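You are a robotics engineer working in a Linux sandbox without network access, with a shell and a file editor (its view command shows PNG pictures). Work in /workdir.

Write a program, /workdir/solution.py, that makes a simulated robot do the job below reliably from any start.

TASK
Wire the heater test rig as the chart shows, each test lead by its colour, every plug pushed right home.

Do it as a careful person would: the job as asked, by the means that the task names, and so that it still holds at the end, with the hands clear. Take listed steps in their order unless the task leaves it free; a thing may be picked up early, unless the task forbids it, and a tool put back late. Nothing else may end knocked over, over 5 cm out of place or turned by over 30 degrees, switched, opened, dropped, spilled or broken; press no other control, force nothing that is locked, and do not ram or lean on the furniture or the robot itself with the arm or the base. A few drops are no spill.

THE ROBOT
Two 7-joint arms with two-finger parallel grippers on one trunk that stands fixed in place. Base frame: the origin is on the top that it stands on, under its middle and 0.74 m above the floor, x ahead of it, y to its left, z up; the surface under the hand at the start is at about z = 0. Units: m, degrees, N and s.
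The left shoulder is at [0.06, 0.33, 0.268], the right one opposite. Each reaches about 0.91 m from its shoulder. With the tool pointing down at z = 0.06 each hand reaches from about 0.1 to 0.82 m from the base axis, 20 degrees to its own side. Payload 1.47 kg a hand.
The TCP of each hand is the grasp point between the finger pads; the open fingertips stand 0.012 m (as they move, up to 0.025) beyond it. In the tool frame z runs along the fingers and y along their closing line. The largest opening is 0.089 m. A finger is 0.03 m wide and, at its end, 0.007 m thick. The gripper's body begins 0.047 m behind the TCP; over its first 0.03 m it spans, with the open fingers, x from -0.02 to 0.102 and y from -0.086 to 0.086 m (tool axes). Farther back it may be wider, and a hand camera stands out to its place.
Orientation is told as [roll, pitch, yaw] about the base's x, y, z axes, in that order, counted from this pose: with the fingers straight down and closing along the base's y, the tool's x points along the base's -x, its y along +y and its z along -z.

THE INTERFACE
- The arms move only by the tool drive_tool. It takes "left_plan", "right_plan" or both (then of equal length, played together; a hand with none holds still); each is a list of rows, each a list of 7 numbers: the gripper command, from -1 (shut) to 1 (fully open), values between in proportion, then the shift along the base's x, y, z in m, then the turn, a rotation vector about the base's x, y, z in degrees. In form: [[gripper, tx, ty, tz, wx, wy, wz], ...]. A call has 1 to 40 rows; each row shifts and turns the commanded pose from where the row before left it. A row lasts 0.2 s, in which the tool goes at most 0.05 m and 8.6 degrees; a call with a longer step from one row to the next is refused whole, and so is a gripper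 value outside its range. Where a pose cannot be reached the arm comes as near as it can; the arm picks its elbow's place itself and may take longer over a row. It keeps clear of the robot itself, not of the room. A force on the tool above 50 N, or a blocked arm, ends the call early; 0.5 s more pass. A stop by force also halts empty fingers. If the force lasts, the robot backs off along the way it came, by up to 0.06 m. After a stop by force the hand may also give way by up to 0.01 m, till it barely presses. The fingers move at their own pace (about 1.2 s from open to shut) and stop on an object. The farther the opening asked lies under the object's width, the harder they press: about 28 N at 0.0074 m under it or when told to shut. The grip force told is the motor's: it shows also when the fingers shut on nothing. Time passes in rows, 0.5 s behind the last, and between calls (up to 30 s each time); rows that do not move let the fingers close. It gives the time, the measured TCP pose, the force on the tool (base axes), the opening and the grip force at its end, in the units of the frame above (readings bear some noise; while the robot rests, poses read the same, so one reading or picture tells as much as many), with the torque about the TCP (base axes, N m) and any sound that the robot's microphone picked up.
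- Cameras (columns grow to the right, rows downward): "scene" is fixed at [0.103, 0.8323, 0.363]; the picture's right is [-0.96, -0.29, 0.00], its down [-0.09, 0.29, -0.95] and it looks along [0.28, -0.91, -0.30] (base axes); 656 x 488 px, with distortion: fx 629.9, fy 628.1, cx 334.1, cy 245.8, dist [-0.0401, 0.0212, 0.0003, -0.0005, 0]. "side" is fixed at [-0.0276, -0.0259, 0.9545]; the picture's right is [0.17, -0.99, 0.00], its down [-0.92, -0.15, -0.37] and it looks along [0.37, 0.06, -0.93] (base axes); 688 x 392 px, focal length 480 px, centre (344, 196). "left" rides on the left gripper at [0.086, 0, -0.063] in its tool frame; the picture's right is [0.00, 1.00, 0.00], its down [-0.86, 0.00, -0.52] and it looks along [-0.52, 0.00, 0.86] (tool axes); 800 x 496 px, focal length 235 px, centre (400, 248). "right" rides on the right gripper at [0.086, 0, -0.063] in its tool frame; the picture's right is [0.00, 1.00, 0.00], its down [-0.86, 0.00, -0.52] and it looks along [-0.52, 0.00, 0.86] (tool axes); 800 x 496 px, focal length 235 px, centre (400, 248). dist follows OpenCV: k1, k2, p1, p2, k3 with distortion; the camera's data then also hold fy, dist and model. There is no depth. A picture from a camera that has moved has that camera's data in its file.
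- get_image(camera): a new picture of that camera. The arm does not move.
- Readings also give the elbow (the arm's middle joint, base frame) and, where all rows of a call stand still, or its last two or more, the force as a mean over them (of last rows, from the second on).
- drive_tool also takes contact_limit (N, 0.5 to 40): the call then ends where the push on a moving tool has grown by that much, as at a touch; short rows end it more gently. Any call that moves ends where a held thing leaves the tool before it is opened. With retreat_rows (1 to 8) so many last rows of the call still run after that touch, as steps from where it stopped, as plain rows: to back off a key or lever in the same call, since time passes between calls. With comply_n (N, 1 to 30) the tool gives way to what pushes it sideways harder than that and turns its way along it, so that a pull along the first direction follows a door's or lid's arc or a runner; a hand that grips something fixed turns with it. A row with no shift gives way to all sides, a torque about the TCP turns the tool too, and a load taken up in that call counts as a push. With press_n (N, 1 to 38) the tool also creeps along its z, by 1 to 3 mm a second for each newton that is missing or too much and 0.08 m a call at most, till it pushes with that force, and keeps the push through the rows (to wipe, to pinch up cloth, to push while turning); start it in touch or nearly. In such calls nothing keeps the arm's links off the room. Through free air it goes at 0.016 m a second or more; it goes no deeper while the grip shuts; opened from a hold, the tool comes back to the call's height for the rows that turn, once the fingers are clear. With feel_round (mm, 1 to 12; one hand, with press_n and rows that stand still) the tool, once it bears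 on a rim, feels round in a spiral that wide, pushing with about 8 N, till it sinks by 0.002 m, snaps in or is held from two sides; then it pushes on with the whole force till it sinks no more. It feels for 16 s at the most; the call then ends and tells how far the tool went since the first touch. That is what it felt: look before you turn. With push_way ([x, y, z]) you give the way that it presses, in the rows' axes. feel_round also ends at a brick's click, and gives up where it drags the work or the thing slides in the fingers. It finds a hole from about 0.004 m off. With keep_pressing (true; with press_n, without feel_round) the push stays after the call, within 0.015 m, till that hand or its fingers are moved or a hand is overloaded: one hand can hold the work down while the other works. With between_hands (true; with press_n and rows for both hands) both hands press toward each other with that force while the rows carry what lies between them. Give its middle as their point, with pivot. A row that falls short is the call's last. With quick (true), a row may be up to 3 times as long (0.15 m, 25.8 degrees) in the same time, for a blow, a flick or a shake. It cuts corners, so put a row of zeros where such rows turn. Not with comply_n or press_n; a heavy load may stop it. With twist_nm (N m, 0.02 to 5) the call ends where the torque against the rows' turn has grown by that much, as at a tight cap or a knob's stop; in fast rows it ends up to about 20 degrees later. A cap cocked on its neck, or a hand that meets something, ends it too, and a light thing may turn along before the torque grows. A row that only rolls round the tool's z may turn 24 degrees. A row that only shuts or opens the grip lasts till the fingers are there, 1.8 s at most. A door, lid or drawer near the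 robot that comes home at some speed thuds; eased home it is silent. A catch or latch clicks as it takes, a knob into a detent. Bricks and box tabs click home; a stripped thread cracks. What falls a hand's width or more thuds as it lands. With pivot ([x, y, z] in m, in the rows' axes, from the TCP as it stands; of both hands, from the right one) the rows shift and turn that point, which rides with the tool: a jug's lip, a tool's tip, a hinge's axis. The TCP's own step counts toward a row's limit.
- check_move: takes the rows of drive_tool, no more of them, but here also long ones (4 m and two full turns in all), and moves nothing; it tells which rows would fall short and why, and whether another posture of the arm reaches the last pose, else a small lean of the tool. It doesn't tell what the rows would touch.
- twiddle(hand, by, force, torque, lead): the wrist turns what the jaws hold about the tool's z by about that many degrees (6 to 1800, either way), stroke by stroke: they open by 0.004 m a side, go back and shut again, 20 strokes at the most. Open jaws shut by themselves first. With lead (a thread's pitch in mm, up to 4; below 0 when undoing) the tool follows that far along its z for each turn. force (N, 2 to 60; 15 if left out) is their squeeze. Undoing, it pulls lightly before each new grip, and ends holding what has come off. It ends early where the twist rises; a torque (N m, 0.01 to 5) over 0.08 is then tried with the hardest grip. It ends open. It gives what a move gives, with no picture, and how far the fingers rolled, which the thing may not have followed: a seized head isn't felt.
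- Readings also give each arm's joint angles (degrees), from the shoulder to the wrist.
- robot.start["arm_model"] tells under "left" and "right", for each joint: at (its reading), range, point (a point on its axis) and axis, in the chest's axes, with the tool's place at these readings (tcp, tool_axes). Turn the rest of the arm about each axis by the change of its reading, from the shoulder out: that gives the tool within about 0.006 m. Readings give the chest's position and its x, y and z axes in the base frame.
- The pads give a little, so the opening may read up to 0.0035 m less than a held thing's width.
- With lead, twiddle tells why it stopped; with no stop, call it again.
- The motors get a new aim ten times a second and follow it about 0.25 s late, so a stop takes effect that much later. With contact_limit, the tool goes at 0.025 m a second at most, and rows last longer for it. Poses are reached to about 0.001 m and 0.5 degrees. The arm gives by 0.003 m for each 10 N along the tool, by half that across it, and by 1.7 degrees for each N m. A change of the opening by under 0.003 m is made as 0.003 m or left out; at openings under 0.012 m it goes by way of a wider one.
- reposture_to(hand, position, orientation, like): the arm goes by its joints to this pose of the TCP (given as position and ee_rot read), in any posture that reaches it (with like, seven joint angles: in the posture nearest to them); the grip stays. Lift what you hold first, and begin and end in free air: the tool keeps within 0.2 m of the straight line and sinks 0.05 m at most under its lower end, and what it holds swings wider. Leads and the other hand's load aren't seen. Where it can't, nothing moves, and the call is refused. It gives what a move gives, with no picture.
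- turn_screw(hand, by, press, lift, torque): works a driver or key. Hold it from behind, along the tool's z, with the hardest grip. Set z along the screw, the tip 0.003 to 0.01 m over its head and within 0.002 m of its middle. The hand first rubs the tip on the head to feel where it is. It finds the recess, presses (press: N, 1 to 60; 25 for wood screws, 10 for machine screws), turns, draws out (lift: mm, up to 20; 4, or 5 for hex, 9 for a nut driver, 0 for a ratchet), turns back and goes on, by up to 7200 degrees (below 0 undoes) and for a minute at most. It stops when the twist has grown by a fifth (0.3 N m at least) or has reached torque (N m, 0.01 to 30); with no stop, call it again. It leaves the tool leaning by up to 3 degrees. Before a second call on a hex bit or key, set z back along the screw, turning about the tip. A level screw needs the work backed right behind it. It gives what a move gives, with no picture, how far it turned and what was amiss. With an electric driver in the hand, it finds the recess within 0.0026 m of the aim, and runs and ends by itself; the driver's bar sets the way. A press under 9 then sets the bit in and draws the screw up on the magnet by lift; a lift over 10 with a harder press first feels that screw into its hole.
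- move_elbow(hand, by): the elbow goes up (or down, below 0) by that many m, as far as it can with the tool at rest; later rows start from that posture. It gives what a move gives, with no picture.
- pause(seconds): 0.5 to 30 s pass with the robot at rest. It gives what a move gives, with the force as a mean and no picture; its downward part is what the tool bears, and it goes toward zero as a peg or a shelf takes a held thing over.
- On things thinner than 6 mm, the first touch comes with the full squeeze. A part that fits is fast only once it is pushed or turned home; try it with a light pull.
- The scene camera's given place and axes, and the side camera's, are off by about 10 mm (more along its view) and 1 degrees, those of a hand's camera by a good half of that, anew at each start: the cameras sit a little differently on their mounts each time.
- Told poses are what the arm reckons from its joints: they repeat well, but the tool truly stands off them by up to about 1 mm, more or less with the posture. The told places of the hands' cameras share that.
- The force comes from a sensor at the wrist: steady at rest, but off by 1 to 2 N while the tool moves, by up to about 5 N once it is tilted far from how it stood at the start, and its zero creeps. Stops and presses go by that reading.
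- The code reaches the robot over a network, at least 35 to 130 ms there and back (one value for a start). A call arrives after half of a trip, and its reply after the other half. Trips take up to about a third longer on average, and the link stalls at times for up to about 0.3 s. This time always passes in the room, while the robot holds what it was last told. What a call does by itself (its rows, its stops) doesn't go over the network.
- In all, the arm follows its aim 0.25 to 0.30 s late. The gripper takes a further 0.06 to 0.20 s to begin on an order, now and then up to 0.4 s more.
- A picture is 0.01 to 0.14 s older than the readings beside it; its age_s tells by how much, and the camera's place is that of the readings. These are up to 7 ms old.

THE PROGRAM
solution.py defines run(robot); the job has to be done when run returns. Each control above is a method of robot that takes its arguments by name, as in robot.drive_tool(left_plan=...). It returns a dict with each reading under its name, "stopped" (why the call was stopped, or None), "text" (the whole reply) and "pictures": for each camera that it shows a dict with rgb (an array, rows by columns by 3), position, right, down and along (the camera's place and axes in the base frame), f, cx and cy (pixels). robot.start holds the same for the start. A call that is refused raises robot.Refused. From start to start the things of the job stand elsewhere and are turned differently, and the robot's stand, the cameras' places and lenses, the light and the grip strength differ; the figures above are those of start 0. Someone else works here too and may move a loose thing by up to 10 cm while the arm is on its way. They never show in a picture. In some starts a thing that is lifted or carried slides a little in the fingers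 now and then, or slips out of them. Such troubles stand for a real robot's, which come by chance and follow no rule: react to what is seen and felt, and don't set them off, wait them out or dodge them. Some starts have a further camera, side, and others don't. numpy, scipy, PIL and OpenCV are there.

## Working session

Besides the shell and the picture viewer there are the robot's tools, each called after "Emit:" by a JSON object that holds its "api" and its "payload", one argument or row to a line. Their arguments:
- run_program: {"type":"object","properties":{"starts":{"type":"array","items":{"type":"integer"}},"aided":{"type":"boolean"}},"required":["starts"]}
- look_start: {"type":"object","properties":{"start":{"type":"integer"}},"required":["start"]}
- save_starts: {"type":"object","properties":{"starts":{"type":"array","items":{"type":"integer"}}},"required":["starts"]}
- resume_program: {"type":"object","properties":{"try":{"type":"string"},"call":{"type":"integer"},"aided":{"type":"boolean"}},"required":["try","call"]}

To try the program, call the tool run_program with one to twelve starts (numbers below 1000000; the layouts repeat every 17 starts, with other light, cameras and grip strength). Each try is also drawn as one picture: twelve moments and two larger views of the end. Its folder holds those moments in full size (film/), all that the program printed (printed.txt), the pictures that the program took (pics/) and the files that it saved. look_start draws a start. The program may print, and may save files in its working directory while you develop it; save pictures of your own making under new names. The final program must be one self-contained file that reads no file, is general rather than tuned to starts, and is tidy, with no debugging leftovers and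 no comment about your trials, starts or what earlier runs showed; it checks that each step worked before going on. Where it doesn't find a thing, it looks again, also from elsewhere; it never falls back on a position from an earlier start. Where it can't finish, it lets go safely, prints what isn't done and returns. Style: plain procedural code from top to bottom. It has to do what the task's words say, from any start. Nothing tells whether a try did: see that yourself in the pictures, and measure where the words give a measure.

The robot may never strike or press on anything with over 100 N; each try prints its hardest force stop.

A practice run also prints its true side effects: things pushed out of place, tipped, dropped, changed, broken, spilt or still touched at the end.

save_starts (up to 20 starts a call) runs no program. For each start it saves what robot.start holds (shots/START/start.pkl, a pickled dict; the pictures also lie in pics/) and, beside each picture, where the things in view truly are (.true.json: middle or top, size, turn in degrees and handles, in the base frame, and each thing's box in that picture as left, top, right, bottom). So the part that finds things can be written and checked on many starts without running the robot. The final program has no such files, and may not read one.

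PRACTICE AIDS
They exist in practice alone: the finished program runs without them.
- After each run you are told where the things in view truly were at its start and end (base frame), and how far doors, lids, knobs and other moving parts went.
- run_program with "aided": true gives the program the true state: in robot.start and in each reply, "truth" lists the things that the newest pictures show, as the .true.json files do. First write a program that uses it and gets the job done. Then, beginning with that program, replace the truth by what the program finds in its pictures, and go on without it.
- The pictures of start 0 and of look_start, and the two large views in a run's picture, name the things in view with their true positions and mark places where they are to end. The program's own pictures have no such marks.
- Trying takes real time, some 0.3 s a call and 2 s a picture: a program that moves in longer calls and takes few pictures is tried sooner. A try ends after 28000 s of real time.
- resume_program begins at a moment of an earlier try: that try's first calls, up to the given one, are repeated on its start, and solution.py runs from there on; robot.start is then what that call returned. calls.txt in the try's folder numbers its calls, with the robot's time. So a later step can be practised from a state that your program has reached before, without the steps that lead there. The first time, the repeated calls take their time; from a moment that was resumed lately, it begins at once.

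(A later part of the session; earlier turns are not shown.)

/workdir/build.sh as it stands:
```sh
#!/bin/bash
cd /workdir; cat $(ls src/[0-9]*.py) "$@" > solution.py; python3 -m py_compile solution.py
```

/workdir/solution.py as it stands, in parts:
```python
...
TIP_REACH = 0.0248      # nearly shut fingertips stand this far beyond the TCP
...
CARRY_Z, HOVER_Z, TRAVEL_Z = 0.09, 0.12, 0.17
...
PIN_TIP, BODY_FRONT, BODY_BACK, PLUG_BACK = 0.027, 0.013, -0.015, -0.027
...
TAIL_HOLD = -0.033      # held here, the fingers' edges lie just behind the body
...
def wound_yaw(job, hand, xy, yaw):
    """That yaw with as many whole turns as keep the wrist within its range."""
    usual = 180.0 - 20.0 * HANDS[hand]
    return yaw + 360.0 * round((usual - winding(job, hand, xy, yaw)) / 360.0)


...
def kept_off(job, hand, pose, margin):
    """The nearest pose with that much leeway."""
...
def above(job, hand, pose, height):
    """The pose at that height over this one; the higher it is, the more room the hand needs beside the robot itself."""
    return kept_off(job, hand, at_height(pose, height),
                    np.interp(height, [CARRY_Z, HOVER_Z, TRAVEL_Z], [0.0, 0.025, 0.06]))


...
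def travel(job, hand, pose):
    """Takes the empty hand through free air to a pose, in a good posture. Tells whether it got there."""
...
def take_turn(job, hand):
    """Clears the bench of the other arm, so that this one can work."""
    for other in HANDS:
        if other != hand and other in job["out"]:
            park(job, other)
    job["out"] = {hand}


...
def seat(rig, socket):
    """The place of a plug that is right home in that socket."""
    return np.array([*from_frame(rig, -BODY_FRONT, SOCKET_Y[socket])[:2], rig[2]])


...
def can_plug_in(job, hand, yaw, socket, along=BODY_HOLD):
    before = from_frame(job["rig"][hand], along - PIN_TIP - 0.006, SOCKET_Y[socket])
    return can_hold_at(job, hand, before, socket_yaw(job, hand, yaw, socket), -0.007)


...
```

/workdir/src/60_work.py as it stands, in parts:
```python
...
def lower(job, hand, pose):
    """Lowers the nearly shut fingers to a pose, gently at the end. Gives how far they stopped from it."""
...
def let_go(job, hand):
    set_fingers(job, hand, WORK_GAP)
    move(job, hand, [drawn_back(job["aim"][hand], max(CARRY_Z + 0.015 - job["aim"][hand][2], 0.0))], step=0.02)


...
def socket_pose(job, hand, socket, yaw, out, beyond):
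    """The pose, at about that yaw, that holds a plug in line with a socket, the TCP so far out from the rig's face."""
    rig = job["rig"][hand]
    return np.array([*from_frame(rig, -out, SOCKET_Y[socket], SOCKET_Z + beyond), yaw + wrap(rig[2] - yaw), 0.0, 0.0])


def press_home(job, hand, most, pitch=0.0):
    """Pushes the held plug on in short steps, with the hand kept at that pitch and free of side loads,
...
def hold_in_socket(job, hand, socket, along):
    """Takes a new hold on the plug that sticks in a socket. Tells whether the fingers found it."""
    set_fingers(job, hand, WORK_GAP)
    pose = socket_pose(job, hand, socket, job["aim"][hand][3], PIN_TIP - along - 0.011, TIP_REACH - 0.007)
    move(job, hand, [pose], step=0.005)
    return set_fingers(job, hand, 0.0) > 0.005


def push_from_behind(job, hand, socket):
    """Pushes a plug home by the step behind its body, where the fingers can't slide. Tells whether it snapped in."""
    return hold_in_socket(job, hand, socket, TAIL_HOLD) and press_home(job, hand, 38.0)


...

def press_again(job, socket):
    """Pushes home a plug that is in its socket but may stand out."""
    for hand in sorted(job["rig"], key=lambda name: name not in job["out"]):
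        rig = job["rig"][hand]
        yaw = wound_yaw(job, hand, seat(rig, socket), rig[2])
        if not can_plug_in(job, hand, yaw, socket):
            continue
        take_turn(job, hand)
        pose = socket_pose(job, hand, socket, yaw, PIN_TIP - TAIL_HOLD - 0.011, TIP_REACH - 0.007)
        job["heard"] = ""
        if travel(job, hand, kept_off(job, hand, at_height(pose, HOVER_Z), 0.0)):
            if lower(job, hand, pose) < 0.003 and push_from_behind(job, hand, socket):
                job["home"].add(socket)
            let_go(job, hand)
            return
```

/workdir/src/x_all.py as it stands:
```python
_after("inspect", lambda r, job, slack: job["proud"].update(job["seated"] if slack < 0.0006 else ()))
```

Emit:
{"api": "run_program", "payload": {
  "starts": [10200,10201,10202,10203,10204,10205,10206,10207,10208]
}}

```text
start 10200: the program ran to its end; ended at 1535 s after 795 calls; force stops 0; side effects: none; picture: runs/049_start10200/film.png
truly, at the start (base frame, m): white test lead middle [0.363, 0.032, 0.003]; white banana plug middle [0.396, 0.218, 0.006], turned 13.0 degrees; white banana plug middle [0.329, -0.154, 0.006], turned 112.0 degrees; brown test lead middle [0.318, 0.034, 0.003]; brown banana plug middle [0.344, 0.221, 0.006], turned 145.0 degrees; brown banana plug middle [0.294, -0.154, 0.006], turned 10.0 degrees; blue test lead middle [0.328, -0.048, 0.003]; blue banana plug middle [0.353, 0.139, 0.006], turned 41.0 degrees; blue banana plug middle [0.302, -0.236, 0.006], turned 131.0 degrees; yellow test lead middle [0.287, 0.139, 0.003]; yellow banana plug middle [0.323, 0.325, 0.006], turned 147.0 degrees; yellow banana plug middle [0.253, -0.046, 0.006], turned 15.0 degrees; red test lead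 middle [0.178, 0.103, 0.003]; red banana plug middle [0.215, 0.288, 0.006], turned 12.0 degrees; red banana plug middle [0.139, -0.082, 0.006], turned 137.0 degrees; scrap tray middle [0.446, 0.377, 0.013], turned -98.0 degrees
truly, at the end (base frame, m): white test lead middle [0.307, 0.026, 0.018]; white banana plug middle [0.378, -0.094, 0.032], turned -114.0 degrees; white banana plug middle [0.407, 0.126, 0.032], turned 86.0 degrees; brown test lead middle [0.305, 0.118, 0.016]; brown banana plug middle [0.395, 0.037, 0.032], turned -113.0 degrees; brown banana plug middle [0.413, 0.173, 0.032], turned 104.0 degrees; blue test lead middle [0.313, 0.16, 0.013]; blue banana plug middle [0.402, 0.084, 0.032], turned -95.0 degrees; blue banana plug middle [0.419, 0.215, 0.032], turned 104.0 degrees; yellow test lead middle [0.277, -0.105, 0.015]; yellow banana plug middle [0.383, -0.053, 0.032], turned -39.0 degrees; yellow banana plug middle [0.366, -0.183, 0.032], turned 58.0 degrees; red test lead middle [0.282, -0.061, 0.018]; red banana plug middle [0.39, -0.005, 0.032], turned -75.0 degrees; red banana plug middle [0.372, -0.142, 0.032], turned 83.0 degrees

start 10201: the program ran to its end; ended at 1629 s after 833 calls; force stops 0; side effects: none; picture: runs/049_start10201/film.png
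truly, at the start (base frame, m): white test lead middle [0.326, -0.192, 0.003]; white banana plug middle [0.351, -0.005, 0.006], turned 15.0 degrees; white banana plug middle [0.3, -0.379, 0.006], turned 114.0 degrees; brown test lead middle [0.309, -0.086, 0.003]; brown banana plug middle [0.344, 0.099, 0.006], turned 139.0 degrees; brown banana plug middle [0.275, -0.272, 0.006], turned 9.0 degrees; blue test lead middle [0.245, -0.234, 0.003]; blue banana plug middle [0.281, -0.049, 0.006], turned 30.0 degrees; blue banana plug middle [0.208, -0.42, 0.006], turned 134.0 degrees; yellow test lead middle [0.212, -0.045, 0.003]; yellow banana plug middle [0.201, 0.143, 0.006], turned 149.0 degrees; yellow banana plug middle [0.223, -0.234, 0.006], turned 9.0 degrees; red test lead middle [0.19, -0.046, 0.004]; red banana plug middle [0.247, 0.134, 0.006], turned 164.0 degrees; red banana plug middle [0.152, -0.23, 0.006], turned -5.0 degrees; wiring chart middle [0.594, -0.192, 0.133], turned -98.0 degrees
truly, at the end (base frame, m): white test lead middle [0.294, -0.15, 0.014]; white banana plug middle [0.391, -0.053, 0.032], turned 82.0 degrees; white banana plug middle [0.362, -0.272, 0.032], turned 9.0 degrees; brown test lead middle [0.289, -0.06, 0.016]; brown banana plug middle [0.379, -0.142, 0.032], turned -156.0 degrees; brown banana plug middle [0.398, -0.005, 0.032], turned -147.0 degrees; blue test lead middle [0.297, -0.015, 0.018]; blue banana plug middle [0.386, -0.094, 0.032], turned 154.0 degrees; blue banana plug middle [0.403, 0.037, 0.032], turned -121.0 degrees; yellow test lead middle [0.267, -0.304, 0.019]; yellow banana plug middle [0.367, -0.231, 0.032], turned 48.0 degrees; yellow banana plug middle [0.35, -0.362, 0.032], turned -102.0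 degrees; red test lead middle [0.267, -0.239, 0.015]; red banana plug middle [0.355, -0.32, 0.032], turned 83.0 degrees; red banana plug middle [0.374, -0.183, 0.032], turned 83.0 degrees

start 10202: the program ran to its end; ended at 1531 s after 793 calls; force stops 0; side effects: none; picture: runs/049_start10202/film.png
truly, at the start (base frame, m): white test lead middle [0.369, -0.088, 0.003]; white banana plug middle [0.325, 0.095, 0.006], turned 36.0 degrees; white banana plug middle [0.412, -0.273, 0.006], turned 135.0 degrees; brown test lead middle [0.322, 0.002, 0.003]; brown banana plug middle [0.302, 0.19, 0.006], turned 156.0 degrees; brown banana plug middle [0.344, -0.186, 0.006], turned 26.0 degrees; blue test lead middle [0.283, -0.018, 0.003]; blue banana plug middle [0.256, 0.169, 0.006], turned 56.0 degrees; blue banana plug middle [0.308, -0.206, 0.006], turned 146.0 degrees; yellow test lead middle [0.255, 0.095, 0.003]; yellow banana plug middle [0.231, 0.282, 0.006], turned 165.0 degrees; yellow banana plug middle [0.282, -0.093, 0.006], turned 33.0 degrees; red test lead middle [0.186, -0.091, 0.003]; red banana plug middle [0.184, 0.098, 0.006], turned 24.0 degrees; red banana plug middle [0.186, -0.28, 0.006], turned 149.0 degrees; wiring chart middle [0.612, 0.003, 0.133], turned -82.0 degrees
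truly, at the end (base frame, m): white test lead middle [0.31, -0.001, 0.014]; white banana plug middle [0.378, 0.12, 0.032], turned -52.0 degrees; white banana plug middle [0.409, -0.099, 0.032], turned 103.0 degrees; brown test lead middle [0.283, 0.084, 0.016]; brown banana plug middle [0.391, 0.031, 0.032], turned -104.0 degrees; brown banana plug middle [0.372, 0.168, 0.032], turned 116.0 degrees; blue test lead middle [0.278, 0.13, 0.016]; blue banana plug middle [0.384, 0.079, 0.032], turned 116.0 degrees; blue banana plug middle [0.366, 0.209, 0.032], turned 108.0 degrees; yellow test lead middle [0.316, -0.14, 0.015]; yellow banana plug middle [0.404, -0.058, 0.032], turned 22.0 degrees; yellow banana plug middle [0.422, -0.189, 0.032], turned -29.0 degrees; red test lead middle [0.309, -0.093, 0.017]; red banana plug middle [0.416, -0.147, 0.032], turned -72.0 degrees; red banana plug middle [0.397, -0.011, 0.032], turned 130.0 degrees

start 10203: the program ran to its end; ended at 1514 s after 796 calls; force stops 0; side effects: none; picture: runs/049_start10203/film.png
truly, at the start (base frame, m): white test lead middle [0.37, 0.047, 0.003]; white banana plug middle [0.359, 0.236, 0.006], turned 26.0 degrees; white banana plug middle [0.379, -0.142, 0.006], turned 125.0 degrees; brown test lead middle [0.322, -0.093, 0.003]; brown banana plug middle [0.312, 0.093, 0.006], turned 9.0 degrees; brown banana plug middle [0.339, -0.28, 0.006], turned 2.0 degrees; blue test lead middle [0.284, -0.079, 0.003]; blue banana plug middle [0.272, 0.11, 0.006], turned 45.0 degrees; blue banana plug middle [0.293, -0.267, 0.006], turned 148.0 degrees; yellow test lead middle [0.219, 0.041, 0.003]; yellow banana plug middle [0.168, 0.223, 0.006], turned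 174.0 degrees; yellow banana plug middle [0.272, -0.141, 0.006], turned 41.0 degrees; red test lead middle [0.322, -0.007, 0.004]; red banana plug middle [0.33, 0.181, 0.006], turned 8.0 degrees; red banana plug middle [0.306, -0.196, 0.006], turned -169.0 degrees; wiring chart middle [0.614, 0.029, 0.133], turned -86.0 degrees
truly, at the end (base frame, m): white test lead middle [0.314, -0.004, 0.014]; white banana plug middle [0.391, 0.112, 0.032], turned 18.0 degrees; white banana plug middle [0.405, -0.109, 0.032], turned 94.0 degrees; brown test lead middle [0.293, 0.087, 0.015]; brown banana plug middle [0.397, 0.023, 0.032], turned -118.0 degrees; brown banana plug middle [0.388, 0.16, 0.032], turned 140.0 degrees; blue test lead middle [0.292, 0.131, 0.016]; blue banana plug middle [0.394, 0.071, 0.032], turned -121.0 degrees; blue banana plug middle [0.386, 0.202, 0.032], turned 113.0 degrees; yellow test lead middle [0.307, -0.141, 0.015]; yellow banana plug middle [0.411, -0.199, 0.032], turned -118.0 degrees; yellow banana plug middle [0.403, -0.067, 0.032], turned 116.0 degrees; red test lead middle [0.306, -0.091, 0.015]; red banana plug middle [0.408, -0.157, 0.032], turned -83.0 degrees; red banana plug middle [0.4, -0.019, 0.032], turned 136.0 degrees

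start 10204: the program ran to its end; ended at 1799 s after 955 calls; force stops 0; side effects: none; picture: runs/049_start10204/film.png
truly, at the start (base frame, m): white test lead middle [0.294, -0.19, 0.003]; white banana plug middle [0.32, -0.004, 0.006], turned 3.0 degrees; white banana plug middle [0.286, -0.379, 0.006], turned 85.0 degrees; brown test lead middle [0.283, -0.077, 0.003]; brown banana plug middle [0.309, 0.11, 0.006], turned 106.0 degrees; brown banana plug middle [0.259, -0.265, 0.006], turned 10.0 degrees; blue test lead middle [0.243, -0.014, 0.003]; blue banana plug middle [0.282, 0.171, 0.006], turned 36.0 degrees; blue banana plug middle [0.203, -0.198, 0.006], turned 126.0 degrees; yellow test lead middle [0.187, -0.116, 0.003]; yellow banana plug middle [0.21, 0.072, 0.006], turned 151.0 degrees; yellow banana plug middle [0.166, -0.304, 0.006], turned 19.0 degrees; red test lead middle [0.142, 0.016, 0.003]; red banana plug middle [0.13, 0.204, 0.006], turned 27.0 degrees; red banana plug middle [0.152, -0.173, 0.006], turned 152.0 degrees; wiring chart middle [0.56, -0.157, 0.133], turned -97.0 degrees
truly, at the end (base frame, m): white test lead middle [0.258, -0.095, 0.012]; white banana plug middle [0.326, -0.222, 0.032], turned 45.0 degrees; white banana plug middle [0.354, -0.002, 0.032], turned 92.0 degrees; brown test lead middle [0.252, -0.007, 0.016]; brown banana plug middle [0.343, -0.091, 0.032], turned -94.0 degrees; brown banana plug middle [0.36, 0.046, 0.032], turned 103.0 degrees; blue test lead middle [0.259, 0.042, 0.015]; blue banana plug middle [0.365, 0.087, 0.032], turned -86.0 degrees; blue banana plug middle [0.349, -0.044, 0.032], turned -97.0 degrees; yellow test lead middle [0.226, -0.232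, 0.013]; yellow banana plug middle [0.315, -0.311, 0.032], turned -93.0 degrees; yellow banana plug middle [0.332, -0.18, 0.032], turned -109.0 degrees; red test lead middle [0.23, -0.19, 0.017]; red banana plug middle [0.337, -0.133, 0.032], turned -54.0 degrees; red banana plug middle [0.32, -0.27, 0.032], turned 65.0 degrees

start 10205: the program ran to its end; ended at 1540 s after 770 calls; force stops 0; side effects: none; picture: runs/049_start10205/film.png
truly, at the start (base frame, m): white test lead middle [0.353, 0.048, 0.003]; white banana plug middle [0.31, 0.232, 0.006], turned 36.0 degrees; white banana plug middle [0.396, -0.136, 0.006], turned 135.0 degrees; brown test lead middle [0.286, 0.03, 0.004]; brown banana plug middle [0.237, 0.211, 0.006], turned 179.0 degrees; brown banana plug middle [0.293, -0.157, 0.006], turned -15.0 degrees; blue test lead middle [0.336, -0.096, 0.003]; blue banana plug middle [0.253, 0.074, 0.006], turned 63.0 degrees; blue banana plug middle [0.417, -0.267, 0.006], turned 146.0 degrees; yellow test lead middle [0.229, -0.118, 0.003]; yellow banana plug middle [0.148, 0.052, 0.006], turned -156.0 degrees; yellow banana plug middle [0.312, -0.288, 0.006], turned 34.0 degrees; red test lead middle [0.191, 0.042, 0.004]; red banana plug middle [0.161, 0.229, 0.006], turned 24.0 degrees; red banana plug middle [0.215, -0.146, 0.006], turned -84.0 degrees; wiring chart middle [0.602, 0.041, 0.133], turned -76.0 degrees
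truly, at the end (base frame, m): white test lead middle [0.308, -0.029, 0.014]; white banana plug middle [0.417, -0.117, 0.032], turned 108.0 degrees; white banana plug middle [0.364, 0.098, 0.032], turned 141.0 degrees; brown test lead middle [0.271, 0.056, 0.018]; brown banana plug middle [0.386, 0.011, 0.032], turned -77.0 degrees; brown banana plug middle [0.353, 0.145, 0.032], turned 119.0 degrees; blue test lead middle [0.261, 0.098, 0.015]; blue banana plug middle [0.343, 0.186, 0.032], turned 26.0 degrees; blue banana plug middle [0.374, 0.058, 0.032], turned 95.0 degrees; yellow test lead middle [0.327, -0.164, 0.014]; yellow banana plug middle [0.407, -0.076, 0.032], turned -33.0 degrees; yellow banana plug middle [0.439, -0.205, 0.032], turned -122.0 degrees; red test lead middle [0.315, -0.12, 0.018]; red banana plug middle [0.396, -0.03, 0.032], turned 21.0 degrees; red banana plug middle [0.429, -0.163, 0.032], turned 99.0 degrees

start 10206: the program ran to its end; ended at 1587 s after 844 calls; force stops 0; side effects: none; picture: runs/049_start10206/film.png
truly, at the start (base frame, m): white test lead middle [0.33, -0.069, 0.003]; white banana plug middle [0.369, 0.115, 0.006], turned 3.0 degrees; white banana plug middle [0.312, -0.257, 0.006], turned 138.0 degrees; brown test lead middle [0.285, -0.135, 0.003]; brown banana plug middle [0.317, 0.051, 0.006], turned 154.0 degrees; brown banana plug middle [0.26, -0.322, 0.006], turned 22.0 degrees; blue test lead middle [0.234, -0.163, 0.003]; blue banana plug middle [0.276, 0.021, 0.006], turned 35.0 degrees; blue banana plug middle [0.189, -0.347, 0.006], turned 125.0 degrees; yellow test lead middle [0.242, 0.06, 0.003]; yellow banana plug middle [0.279, 0.246, 0.006], turned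 147.0 degrees; yellow banana plug middle [0.207, -0.125, 0.006], turned 14.0 degrees; red test lead middle [0.134, -0.007, 0.003]; red banana plug middle [0.207, 0.168, 0.006], turned 0.0 degrees; red banana plug middle [0.059, -0.18, 0.006], turned 126.0 degrees; scrap tray middle [0.45, 0.288, 0.013], turned -104.0 degrees
truly, at the end (base frame, m): white test lead middle [0.275, -0.045, 0.017]; white banana plug middle [0.332, -0.173, 0.032], turned 76.0 degrees; white banana plug middle [0.384, 0.043, 0.032], turned 77.0 degrees; brown test lead middle [0.284, 0.05, 0.014]; brown banana plug middle [0.363, -0.045, 0.032], turned -110.0 degrees; brown banana plug middle [0.395, 0.09, 0.032], turned 78.0 degrees; blue test lead middle [0.294, 0.089, 0.016]; blue banana plug middle [0.405, 0.13, 0.032], turned 76.0 degrees; blue banana plug middle [0.374, 0.002, 0.032], turned 76.0 degrees; yellow test lead middle [0.229, -0.173, 0.015]; yellow banana plug middle [0.31, -0.26, 0.032], turned -179.0 degrees; yellow banana plug middle [0.342, -0.132, 0.032], turned 111.0 degrees; red test lead middle [0.241, -0.129, 0.018]; red banana plug middle [0.32, -0.219, 0.032], turned 40.0 degrees; red banana plug middle [0.353, -0.085, 0.032], turned 143.0 degrees

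start 10207: the program ran to its end; ended at 1553 s after 801 calls; force stops 0; side effects: none; picture: runs/049_start10207/film.png
truly, at the start (base frame, m): white test lead middle [0.365, -0.03, 0.003]; white banana plug middle [0.411, 0.153, 0.006], turned 9.0 degrees; white banana plug middle [0.317, -0.213, 0.006], turned 108.0 degrees; brown test lead middle [0.332, -0.017, 0.003]; brown banana plug middle [0.375, 0.167, 0.006], turned 134.0 degrees; brown banana plug middle [0.287, -0.201, 0.006], turned 12.0 degrees; blue test lead middle [0.284, -0.086, 0.003]; blue banana plug middle [0.3, 0.1, 0.006], turned 134.0 degrees; blue banana plug middle [0.233, -0.268, 0.006], turned 115.0 degrees; yellow test lead middle [0.232, 0.099, 0.003]; yellow banana plug middle [0.259, 0.286, 0.006], turned 150.0 degrees; yellow banana plug middle [0.207, -0.088, 0.006], turned 17.0 degrees; red test lead middle [0.166, -0.029, 0.003]; red banana plug middle [0.223, 0.151, 0.006], turned 6.0 degrees; red banana plug middle [0.109, -0.209, 0.006], turned 131.0 degrees; wiring chart middle [0.611, -0.054, 0.133], turned -102.0 degrees
truly, at the end (base frame, m): white test lead middle [0.313, 0.009, 0.014]; white banana plug middle [0.419, 0.1, 0.032], turned -78.0 degrees; white banana plug middle [0.373, -0.117, 0.032], turned 78.0 degrees; brown test lead middle [0.317, 0.1, 0.016]; brown banana plug middle [0.4, 0.012, 0.032], turned 174.0 degrees; brown banana plug middle [0.429, 0.147, 0.032], turned 94.0 degrees; blue test lead middle [0.328, 0.146, 0.016]; blue banana plug middle [0.41, 0.059, 0.032], turned 129.0 degrees; blue banana plug middle [0.437, 0.188, 0.032], turned 97.0 degrees; yellow test lead middle [0.272, -0.12, 0.015]; yellow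 banana plug middle [0.382, -0.076, 0.032], turned -68.0 degrees; yellow banana plug middle [0.355, -0.205, 0.032], turned 55.0 degrees; red test lead middle [0.281, -0.076, 0.017]; red banana plug middle [0.363, -0.164, 0.032], turned -107.0 degrees; red banana plug middle [0.392, -0.029, 0.032], turned -162.0 degrees

start 10208: the program ran to its end; ended at 1593 s after 839 calls; force stops 0; side effects: none; picture: runs/049_start10208/film.png
truly, at the start (base frame, m): white test lead middle [0.269, -0.18, 0.003]; white banana plug middle [0.298, 0.007, 0.006], turned 126.0 degrees; white banana plug middle [0.232, -0.365, 0.006], turned 171.0 degrees; brown test lead middle [0.231, -0.138, 0.003]; brown banana plug middle [0.263, 0.048, 0.006], turned -6.0 degrees; brown banana plug middle [0.202, -0.325, 0.006], turned 30.0 degrees; blue test lead middle [0.191, -0.156, 0.003]; blue banana plug middle [0.23, 0.029, 0.006], turned 36.0 degrees; blue banana plug middle [0.151, -0.341, 0.006], turned 127.0 degrees; yellow test lead middle [0.169, 0.038, 0.003]; yellow banana plug middle [0.183, 0.227, 0.006], turned 153.0 degrees; yellow banana plug middle [0.156, -0.15, 0.006], turned 21.0 degrees; red test lead middle [0.257, -0.04, 0.003]; red banana plug middle [0.271, 0.147, 0.006], turned 1.0 degrees; red banana plug middle [0.259, -0.227, 0.01], turned 174.0 degrees; wiring chart middle [0.523, -0.131, 0.133], turned -100.0 degrees
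truly, at the end (base frame, m): white test lead middle [0.225, -0.08, 0.015]; white banana plug middle [0.288, -0.202, 0.032], turned 81.0 degrees; white banana plug middle [0.327, 0.016, 0.032], turned 80.0 degrees; brown test lead middle [0.224, 0.015, 0.019]; brown banana plug middle [0.311, -0.072, 0.032], turned -135.0 degrees; brown banana plug middle [0.335, 0.064, 0.032], turned 138.0 degrees; blue test lead middle [0.233, 0.059, 0.02]; blue banana plug middle [0.342, 0.105, 0.032], turned -94.0 degrees; blue banana plug middle [0.319, -0.025, 0.032], turned 25.0 degrees; yellow test lead middle [0.192, -0.23, 0.019]; yellow banana plug middle [0.295, -0.161, 0.032], turned 58.0 degrees; yellow banana plug middle [0.272, -0.291, 0.032], turned -112.0 degrees; red test lead middle [0.196, -0.163, 0.015]; red banana plug middle [0.279, -0.249, 0.032], turned -139.0 degrees; red banana plug middle [0.303, -0.113, 0.032], turned 102.0 degrees
```

```bash
cd /workdir && ./build.sh; cat > t_again.py <<'E'
import glob,re,sys,numpy as np
for f in sorted(glob.glob('runs/%s*/log.txt'%sys.argv[1])):
    L=open(f).read().split('\n'); i0=next(i for i,l in enumerate(L) if l.startswith('PROUD'))
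    out=[];F=0;pressed=False;st=''
    for l in L[i0:]:
        m=re.search(r' F \[([^]]*)\]',l)
        if m: F=max(F,np.linalg.norm(eval(m.group(1)))); h=l.split()[1]
        if 'stopped' in l: st+='!'
        if ' snap' in l: st+='s'
        if l.startswith('press'): pressed=True
        if l.startswith('again'): out.append('%s%s:%.0f%s%s'%(l.split()[1],h,F,'' if pressed else 'NOPRESS',st)); F=0;pressed=False;st=''
        if l.startswith('PROUD'): out.append(l.split(' unf')[0][6:])
    print(f.split('/')[1][-5:],' '.join(out),repr(open(f.replace('log','printed')).read()))
E
python3 t_again.py 049
```

```text
10200 [] 0l:38! 1l:40 2l:39 3l:42 4l:42 5l:40 6l:42 7l:39 8l:42 9l:38 [] ''
10201 [] 0r:39 1r:39 2r:43 3r:44 4r:40 5r:41 6r:42 7r:40 8r:38! 9r:39! [] ''
10202 [] 0l:38 1l:41 2l:40 3l:42 4l:39 5l:41 6l:41 7l:40 8l:40 9l:38 [] ''
10203 [] 0l:42 1l:42 2l:39 3l:38 4l:41 5l:38 6l:40 7l:39 8l:40 9l:41 [] ''
10204 [] 0l:41 1l:41 2l:40 3l:39 4l:42 5l:41 6l:40 7l:42 8l:39 9l:39 [] ''
10205 [7] 0l:43 1l:41 2l:42 3l:44 4l:40 5l:41 6l:40 7l:39 8l:39 9l:38! [] ''
10206 [] 0l:40 1l:40 2l:40 3l:41 4l:40 5l:39 6l:41 7l:40 8l:39 9l:39 [] ''
10207 [3] 0l:38! 1l:39 2l:39 3l:39 4l:42 5l:38 6l:38 7l:41 8l:38 9l:40 [] ''
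10208 [] 0l:40 1l:41 2l:39 3l:41 4l:42 5l:41 6l:41 7l:39 8l:39 9l:0NOPRESS [] ''
```

```bash
cd /workdir && for s in 10200 10201 10205 10207; do awk '/^PROUD/{p=1} p' runs/049_start$s/log.txt | grep -B2 -A2 stopped | sed 's/ el .* q \[[^]]*\]//' | cut -c1-210; echo; done | head -32; awk '/^again 8/{p=1} p' runs/049_start10208/log.txt | head -4 | cut -c1-200; grep -n "def can_plug_in" -A14 src/50_plan.py; grep -n "def socket_yaw" -A12 src/50_plan.py
```

```text
   1030.0 l 10 [0.3866, 0.2193, 0.0497] [0.8, 0.2, -7.9] F [-37.3, 2.7, 4.7] gap 0.0074   
   1032.6 l 10 [0.3867, 0.2192, 0.0499] [0.9, 0.3, -7.8] F [-36.5, 3.6, 4.0] gap 0.0074   
   1035.7 l 10 [0.3865, 0.2193, 0.0498] [0.8, 0.0, -8.0] F [-0.6, 0.0, 0.4] gap 0.0074   stopped in row 10 (left hand): the arm was blocked; the commanded pose is now the measured one
   1036.5 l 1 [0.3864, 0.2193, 0.0503] [0.1, 0.0, -7.8] F [2.4, 0.9, 0.1] gap 0.0074   
press 38.0 False

   1534.5 r 10 [0.3235, -0.3152, 0.0499] [-0.5, 0.2, -7.2] F [-36.7, 5.5, 5.4] gap 0.0076   
   1537.1 r 10 [0.3235, -0.3152, 0.05] [-0.7, 0.1, -7.0] F [-33.7, 6.2, -0.1] gap 0.0076   
   1540.2 r 10 [0.3235, -0.3151, 0.0499] [-0.7, 0.3, -7.0] F [-0.7, 0.1, 0.4] gap 0.0076   stopped in row 10 (right hand): the arm was blocked; the commanded pose is now the measured one
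   1541.0 r 1 [0.3234, -0.3154, 0.0504] [0.0, 0.1, -7.5] F [2.4, 0.6, 0.4] gap 0.0076   
press 38.0 False
--
   1598.4 r 10 [0.3178, -0.3571, 0.0499] [-0.1, 0.0, -7.0] F [-35.9, 4.9, 4.4] gap 0.0076   
   1601.0 r 10 [0.3179, -0.357, 0.0501] [-0.1, 0.2, -7.0] F [-34.1, 4.5, 1.5] gap 0.0076   
   1604.1 r 10 [0.3179, -0.3569, 0.05] [-0.2, 0.3, -7.1] F [-1.2, -0.7, 0.8] gap 0.0076   stopped in row 10 (right hand): the arm was blocked; the commanded pose is now the measured one
   1605.0 r 1 [0.3176, -0.3572, 0.0499] [0.1, -0.2, -7.5] F [2.2, 1.2, 0.4] gap 0.0076   
press 38.0 False

   1506.4 l 10 [0.4062, -0.2121, 0.0509] [0.0, 0.3, 12.3] F [-33.4, -7.9, 2.0] gap 0.0077   
   1509.1 l 10 [0.4063, -0.2122, 0.051] [0.1, 0.6, 12.3] F [-37.4, -6.6, 3.5] gap 0.0077   
   1512.2 l 10 [0.4061, -0.2121, 0.0509] [-0.2, 0.1, 12.3] F [-0.8, 0.2, 0.8] gap 0.0077   stopped in row 10 (left hand): the arm was blocked; the commanded pose is now the measured one
   1513.1 l 1 [0.4061, -0.2127, 0.0508] [-0.1, 0.0, 14.0] F [1.7, 0.4, 0.9] gap 0.0077   
press 38.0 False

   1046.1 l 10 [0.4063, 0.1949, 0.0503] [0.3, 0.0, -12.1] F [-35.2, 6.9, 2.7] gap 0.0075   
   1048.8 l 10 [0.4064, 0.1949, 0.0502] [0.4, 0.3, -12.2] F [-36.7, 6.7, 5.0] gap 0.0075   
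   1051.9 l 10 [0.4063, 0.1948, 0.0503] [0.7, 0.2, -12.3] F [0.0, 0.6, 0.3] gap 0.0075   stopped in row 10 (left hand): the arm was blocked; the commanded pose is now the measured one
   1052.7 l 1 [0.4061, 0.1947, 0.0506] [0.0, 0.0, -11.8] F [2.7, -0.2, 0.0] gap 0.0075   
press 38.0 False

again 8
   1565.8 l 3 [0.2852, -0.2234, 0.1696] [-0.2, -0.1, -10.3] F [0.0, 0.1, -0.2] gap 0.0192 el [0.14, 0.17, 0.5] q [64, 27, 5, 90, -3, 62, -121]   
   1567.0 l 0 [0.3018, -0.2669, 0.1696] [0.1, 0.0, -10.3] F [-0.2, 0.2, 0.2] gap 0.0192 el [0.15, 0.13, 0.47] q [66, 38, 3, 73, -2, 69, -121] reposture  
   1568.4 l 4 [0.2479, -0.2811, 0.1201] [-0.1, -0.1, -9.8] F [0.2, 0.1, 0.3] gap 0.0699 el [0.14, 0.12, 0.46] q [70, 39, 5, 80, -3, 61, -115]   
162:def can_plug_in(job, hand, yaw, socket, along=BODY_HOLD):
163-    before = from_frame(job["rig"][hand], along - PIN_TIP - 0.006, SOCKET_Y[socket])
164-    return can_hold_at(job, hand, before, socket_yaw(job, hand, yaw, socket), -0.007)
165-
166-
167-def ways_to_hold(job, spot):
168-    """Each hand and yaw that can hold something lying at that spot, and whether the hand then faces its way."""
169-    yaws = wrap(spot[2]) + 180.0 * np.arange(-3, 4)
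170-    return [(hand, yaw, abs(wrap(yaw - spot[2])) < 90.0)
171-            for hand in job["rig"] for yaw in yaws if can_hold_at(job, hand, spot, yaw)]
172-
173-
174-def awkwardness(job, place, socket):
175-    """How doubtful it is that a plug coming to lie about there could be taken straight to that socket."""
176-    return np.mean([min([0.45 * (not (facing_on and can_plug_in(job, hand, yaw, socket)))
156:def socket_yaw(job, hand, yaw, socket):
157-    """The yaw at the socket for a plug held at that yaw, turning the way that leaves its cord a plain loop."""
158-    lean = -60.0 * loop_side(job, socket)
159-    return yaw + wrap(job["rig"][hand][2] - yaw - lean) + lean
160-
161-
162-def can_plug_in(job, hand, yaw, socket, along=BODY_HOLD):
163-    before = from_frame(job["rig"][hand], along - PIN_TIP - 0.006, SOCKET_Y[socket])
164-    return can_hold_at(job, hand, before, socket_yaw(job, hand, yaw, socket), -0.007)
165-
166-
167-def ways_to_hold(job, spot):
168-    """Each hand and yaw that can hold something lying at that spot, and whether the hand then faces its way."""
```

```bash
cd /workdir && python3 - <<'E'
p='src/60_work.py'; s=open(p).read()
a=s.index('def press_again')
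s=s[:a]+'''def press_again(job, socket):
    """Pushes home a plug that is in its socket but may stand out, with whichever hand gets there."""
    for hand in sorted(job["rig"], key=lambda name: name not in job["out"]):
        rig = job["rig"][hand]
        yaw = wound_yaw(job, hand, seat(rig, socket), rig[2])
        if not can_plug_in(job, hand, yaw, socket):
            continue
        take_turn(job, hand)
        pose = kept_off(job, hand, socket_pose(job, hand, socket, yaw, BODY_FRONT - TAIL_HOLD, TIP_REACH - 0.007), 0.0)
        if not travel(job, hand, above(job, hand, pose, HOVER_Z)):
            continue
        job["heard"] = ""
        there = lower(job, hand, pose) < 0.003
        if there and push_from_behind(job, hand, socket):
            job["home"].add(socket)
        let_go(job, hand)
        if there:
            return
'''
old='    return hold_in_socket(job, hand, socket, TAIL_HOLD) and press_home(job, hand, 38.0)\n'
assert old in s
s=s.replace(old,'''    most = 30.0 if socket in job["home"] else 38.0
    return hold_in_socket(job, hand, socket, TAIL_HOLD) and press_home(job, hand, most)
''')
open(p,'w').write(s)
E
head -5 src/90_run.py; ./build.sh && python3 lint.py; awk 'length>120' solution.py; diff final_v9.py solution.py | grep -c '^[<>]'; grep -c "^def survey" solution.py; ./build.sh src/x_log.py src/x_all.py
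```

```text
def survey(job):
    """Finds the rig, learns how the cameras sit and reads the chart. Gives what went wrong, or None."""
    first, rig = search_rig(job)
unused top {'run'}
blank runs 0 lines 1455
74
1
```

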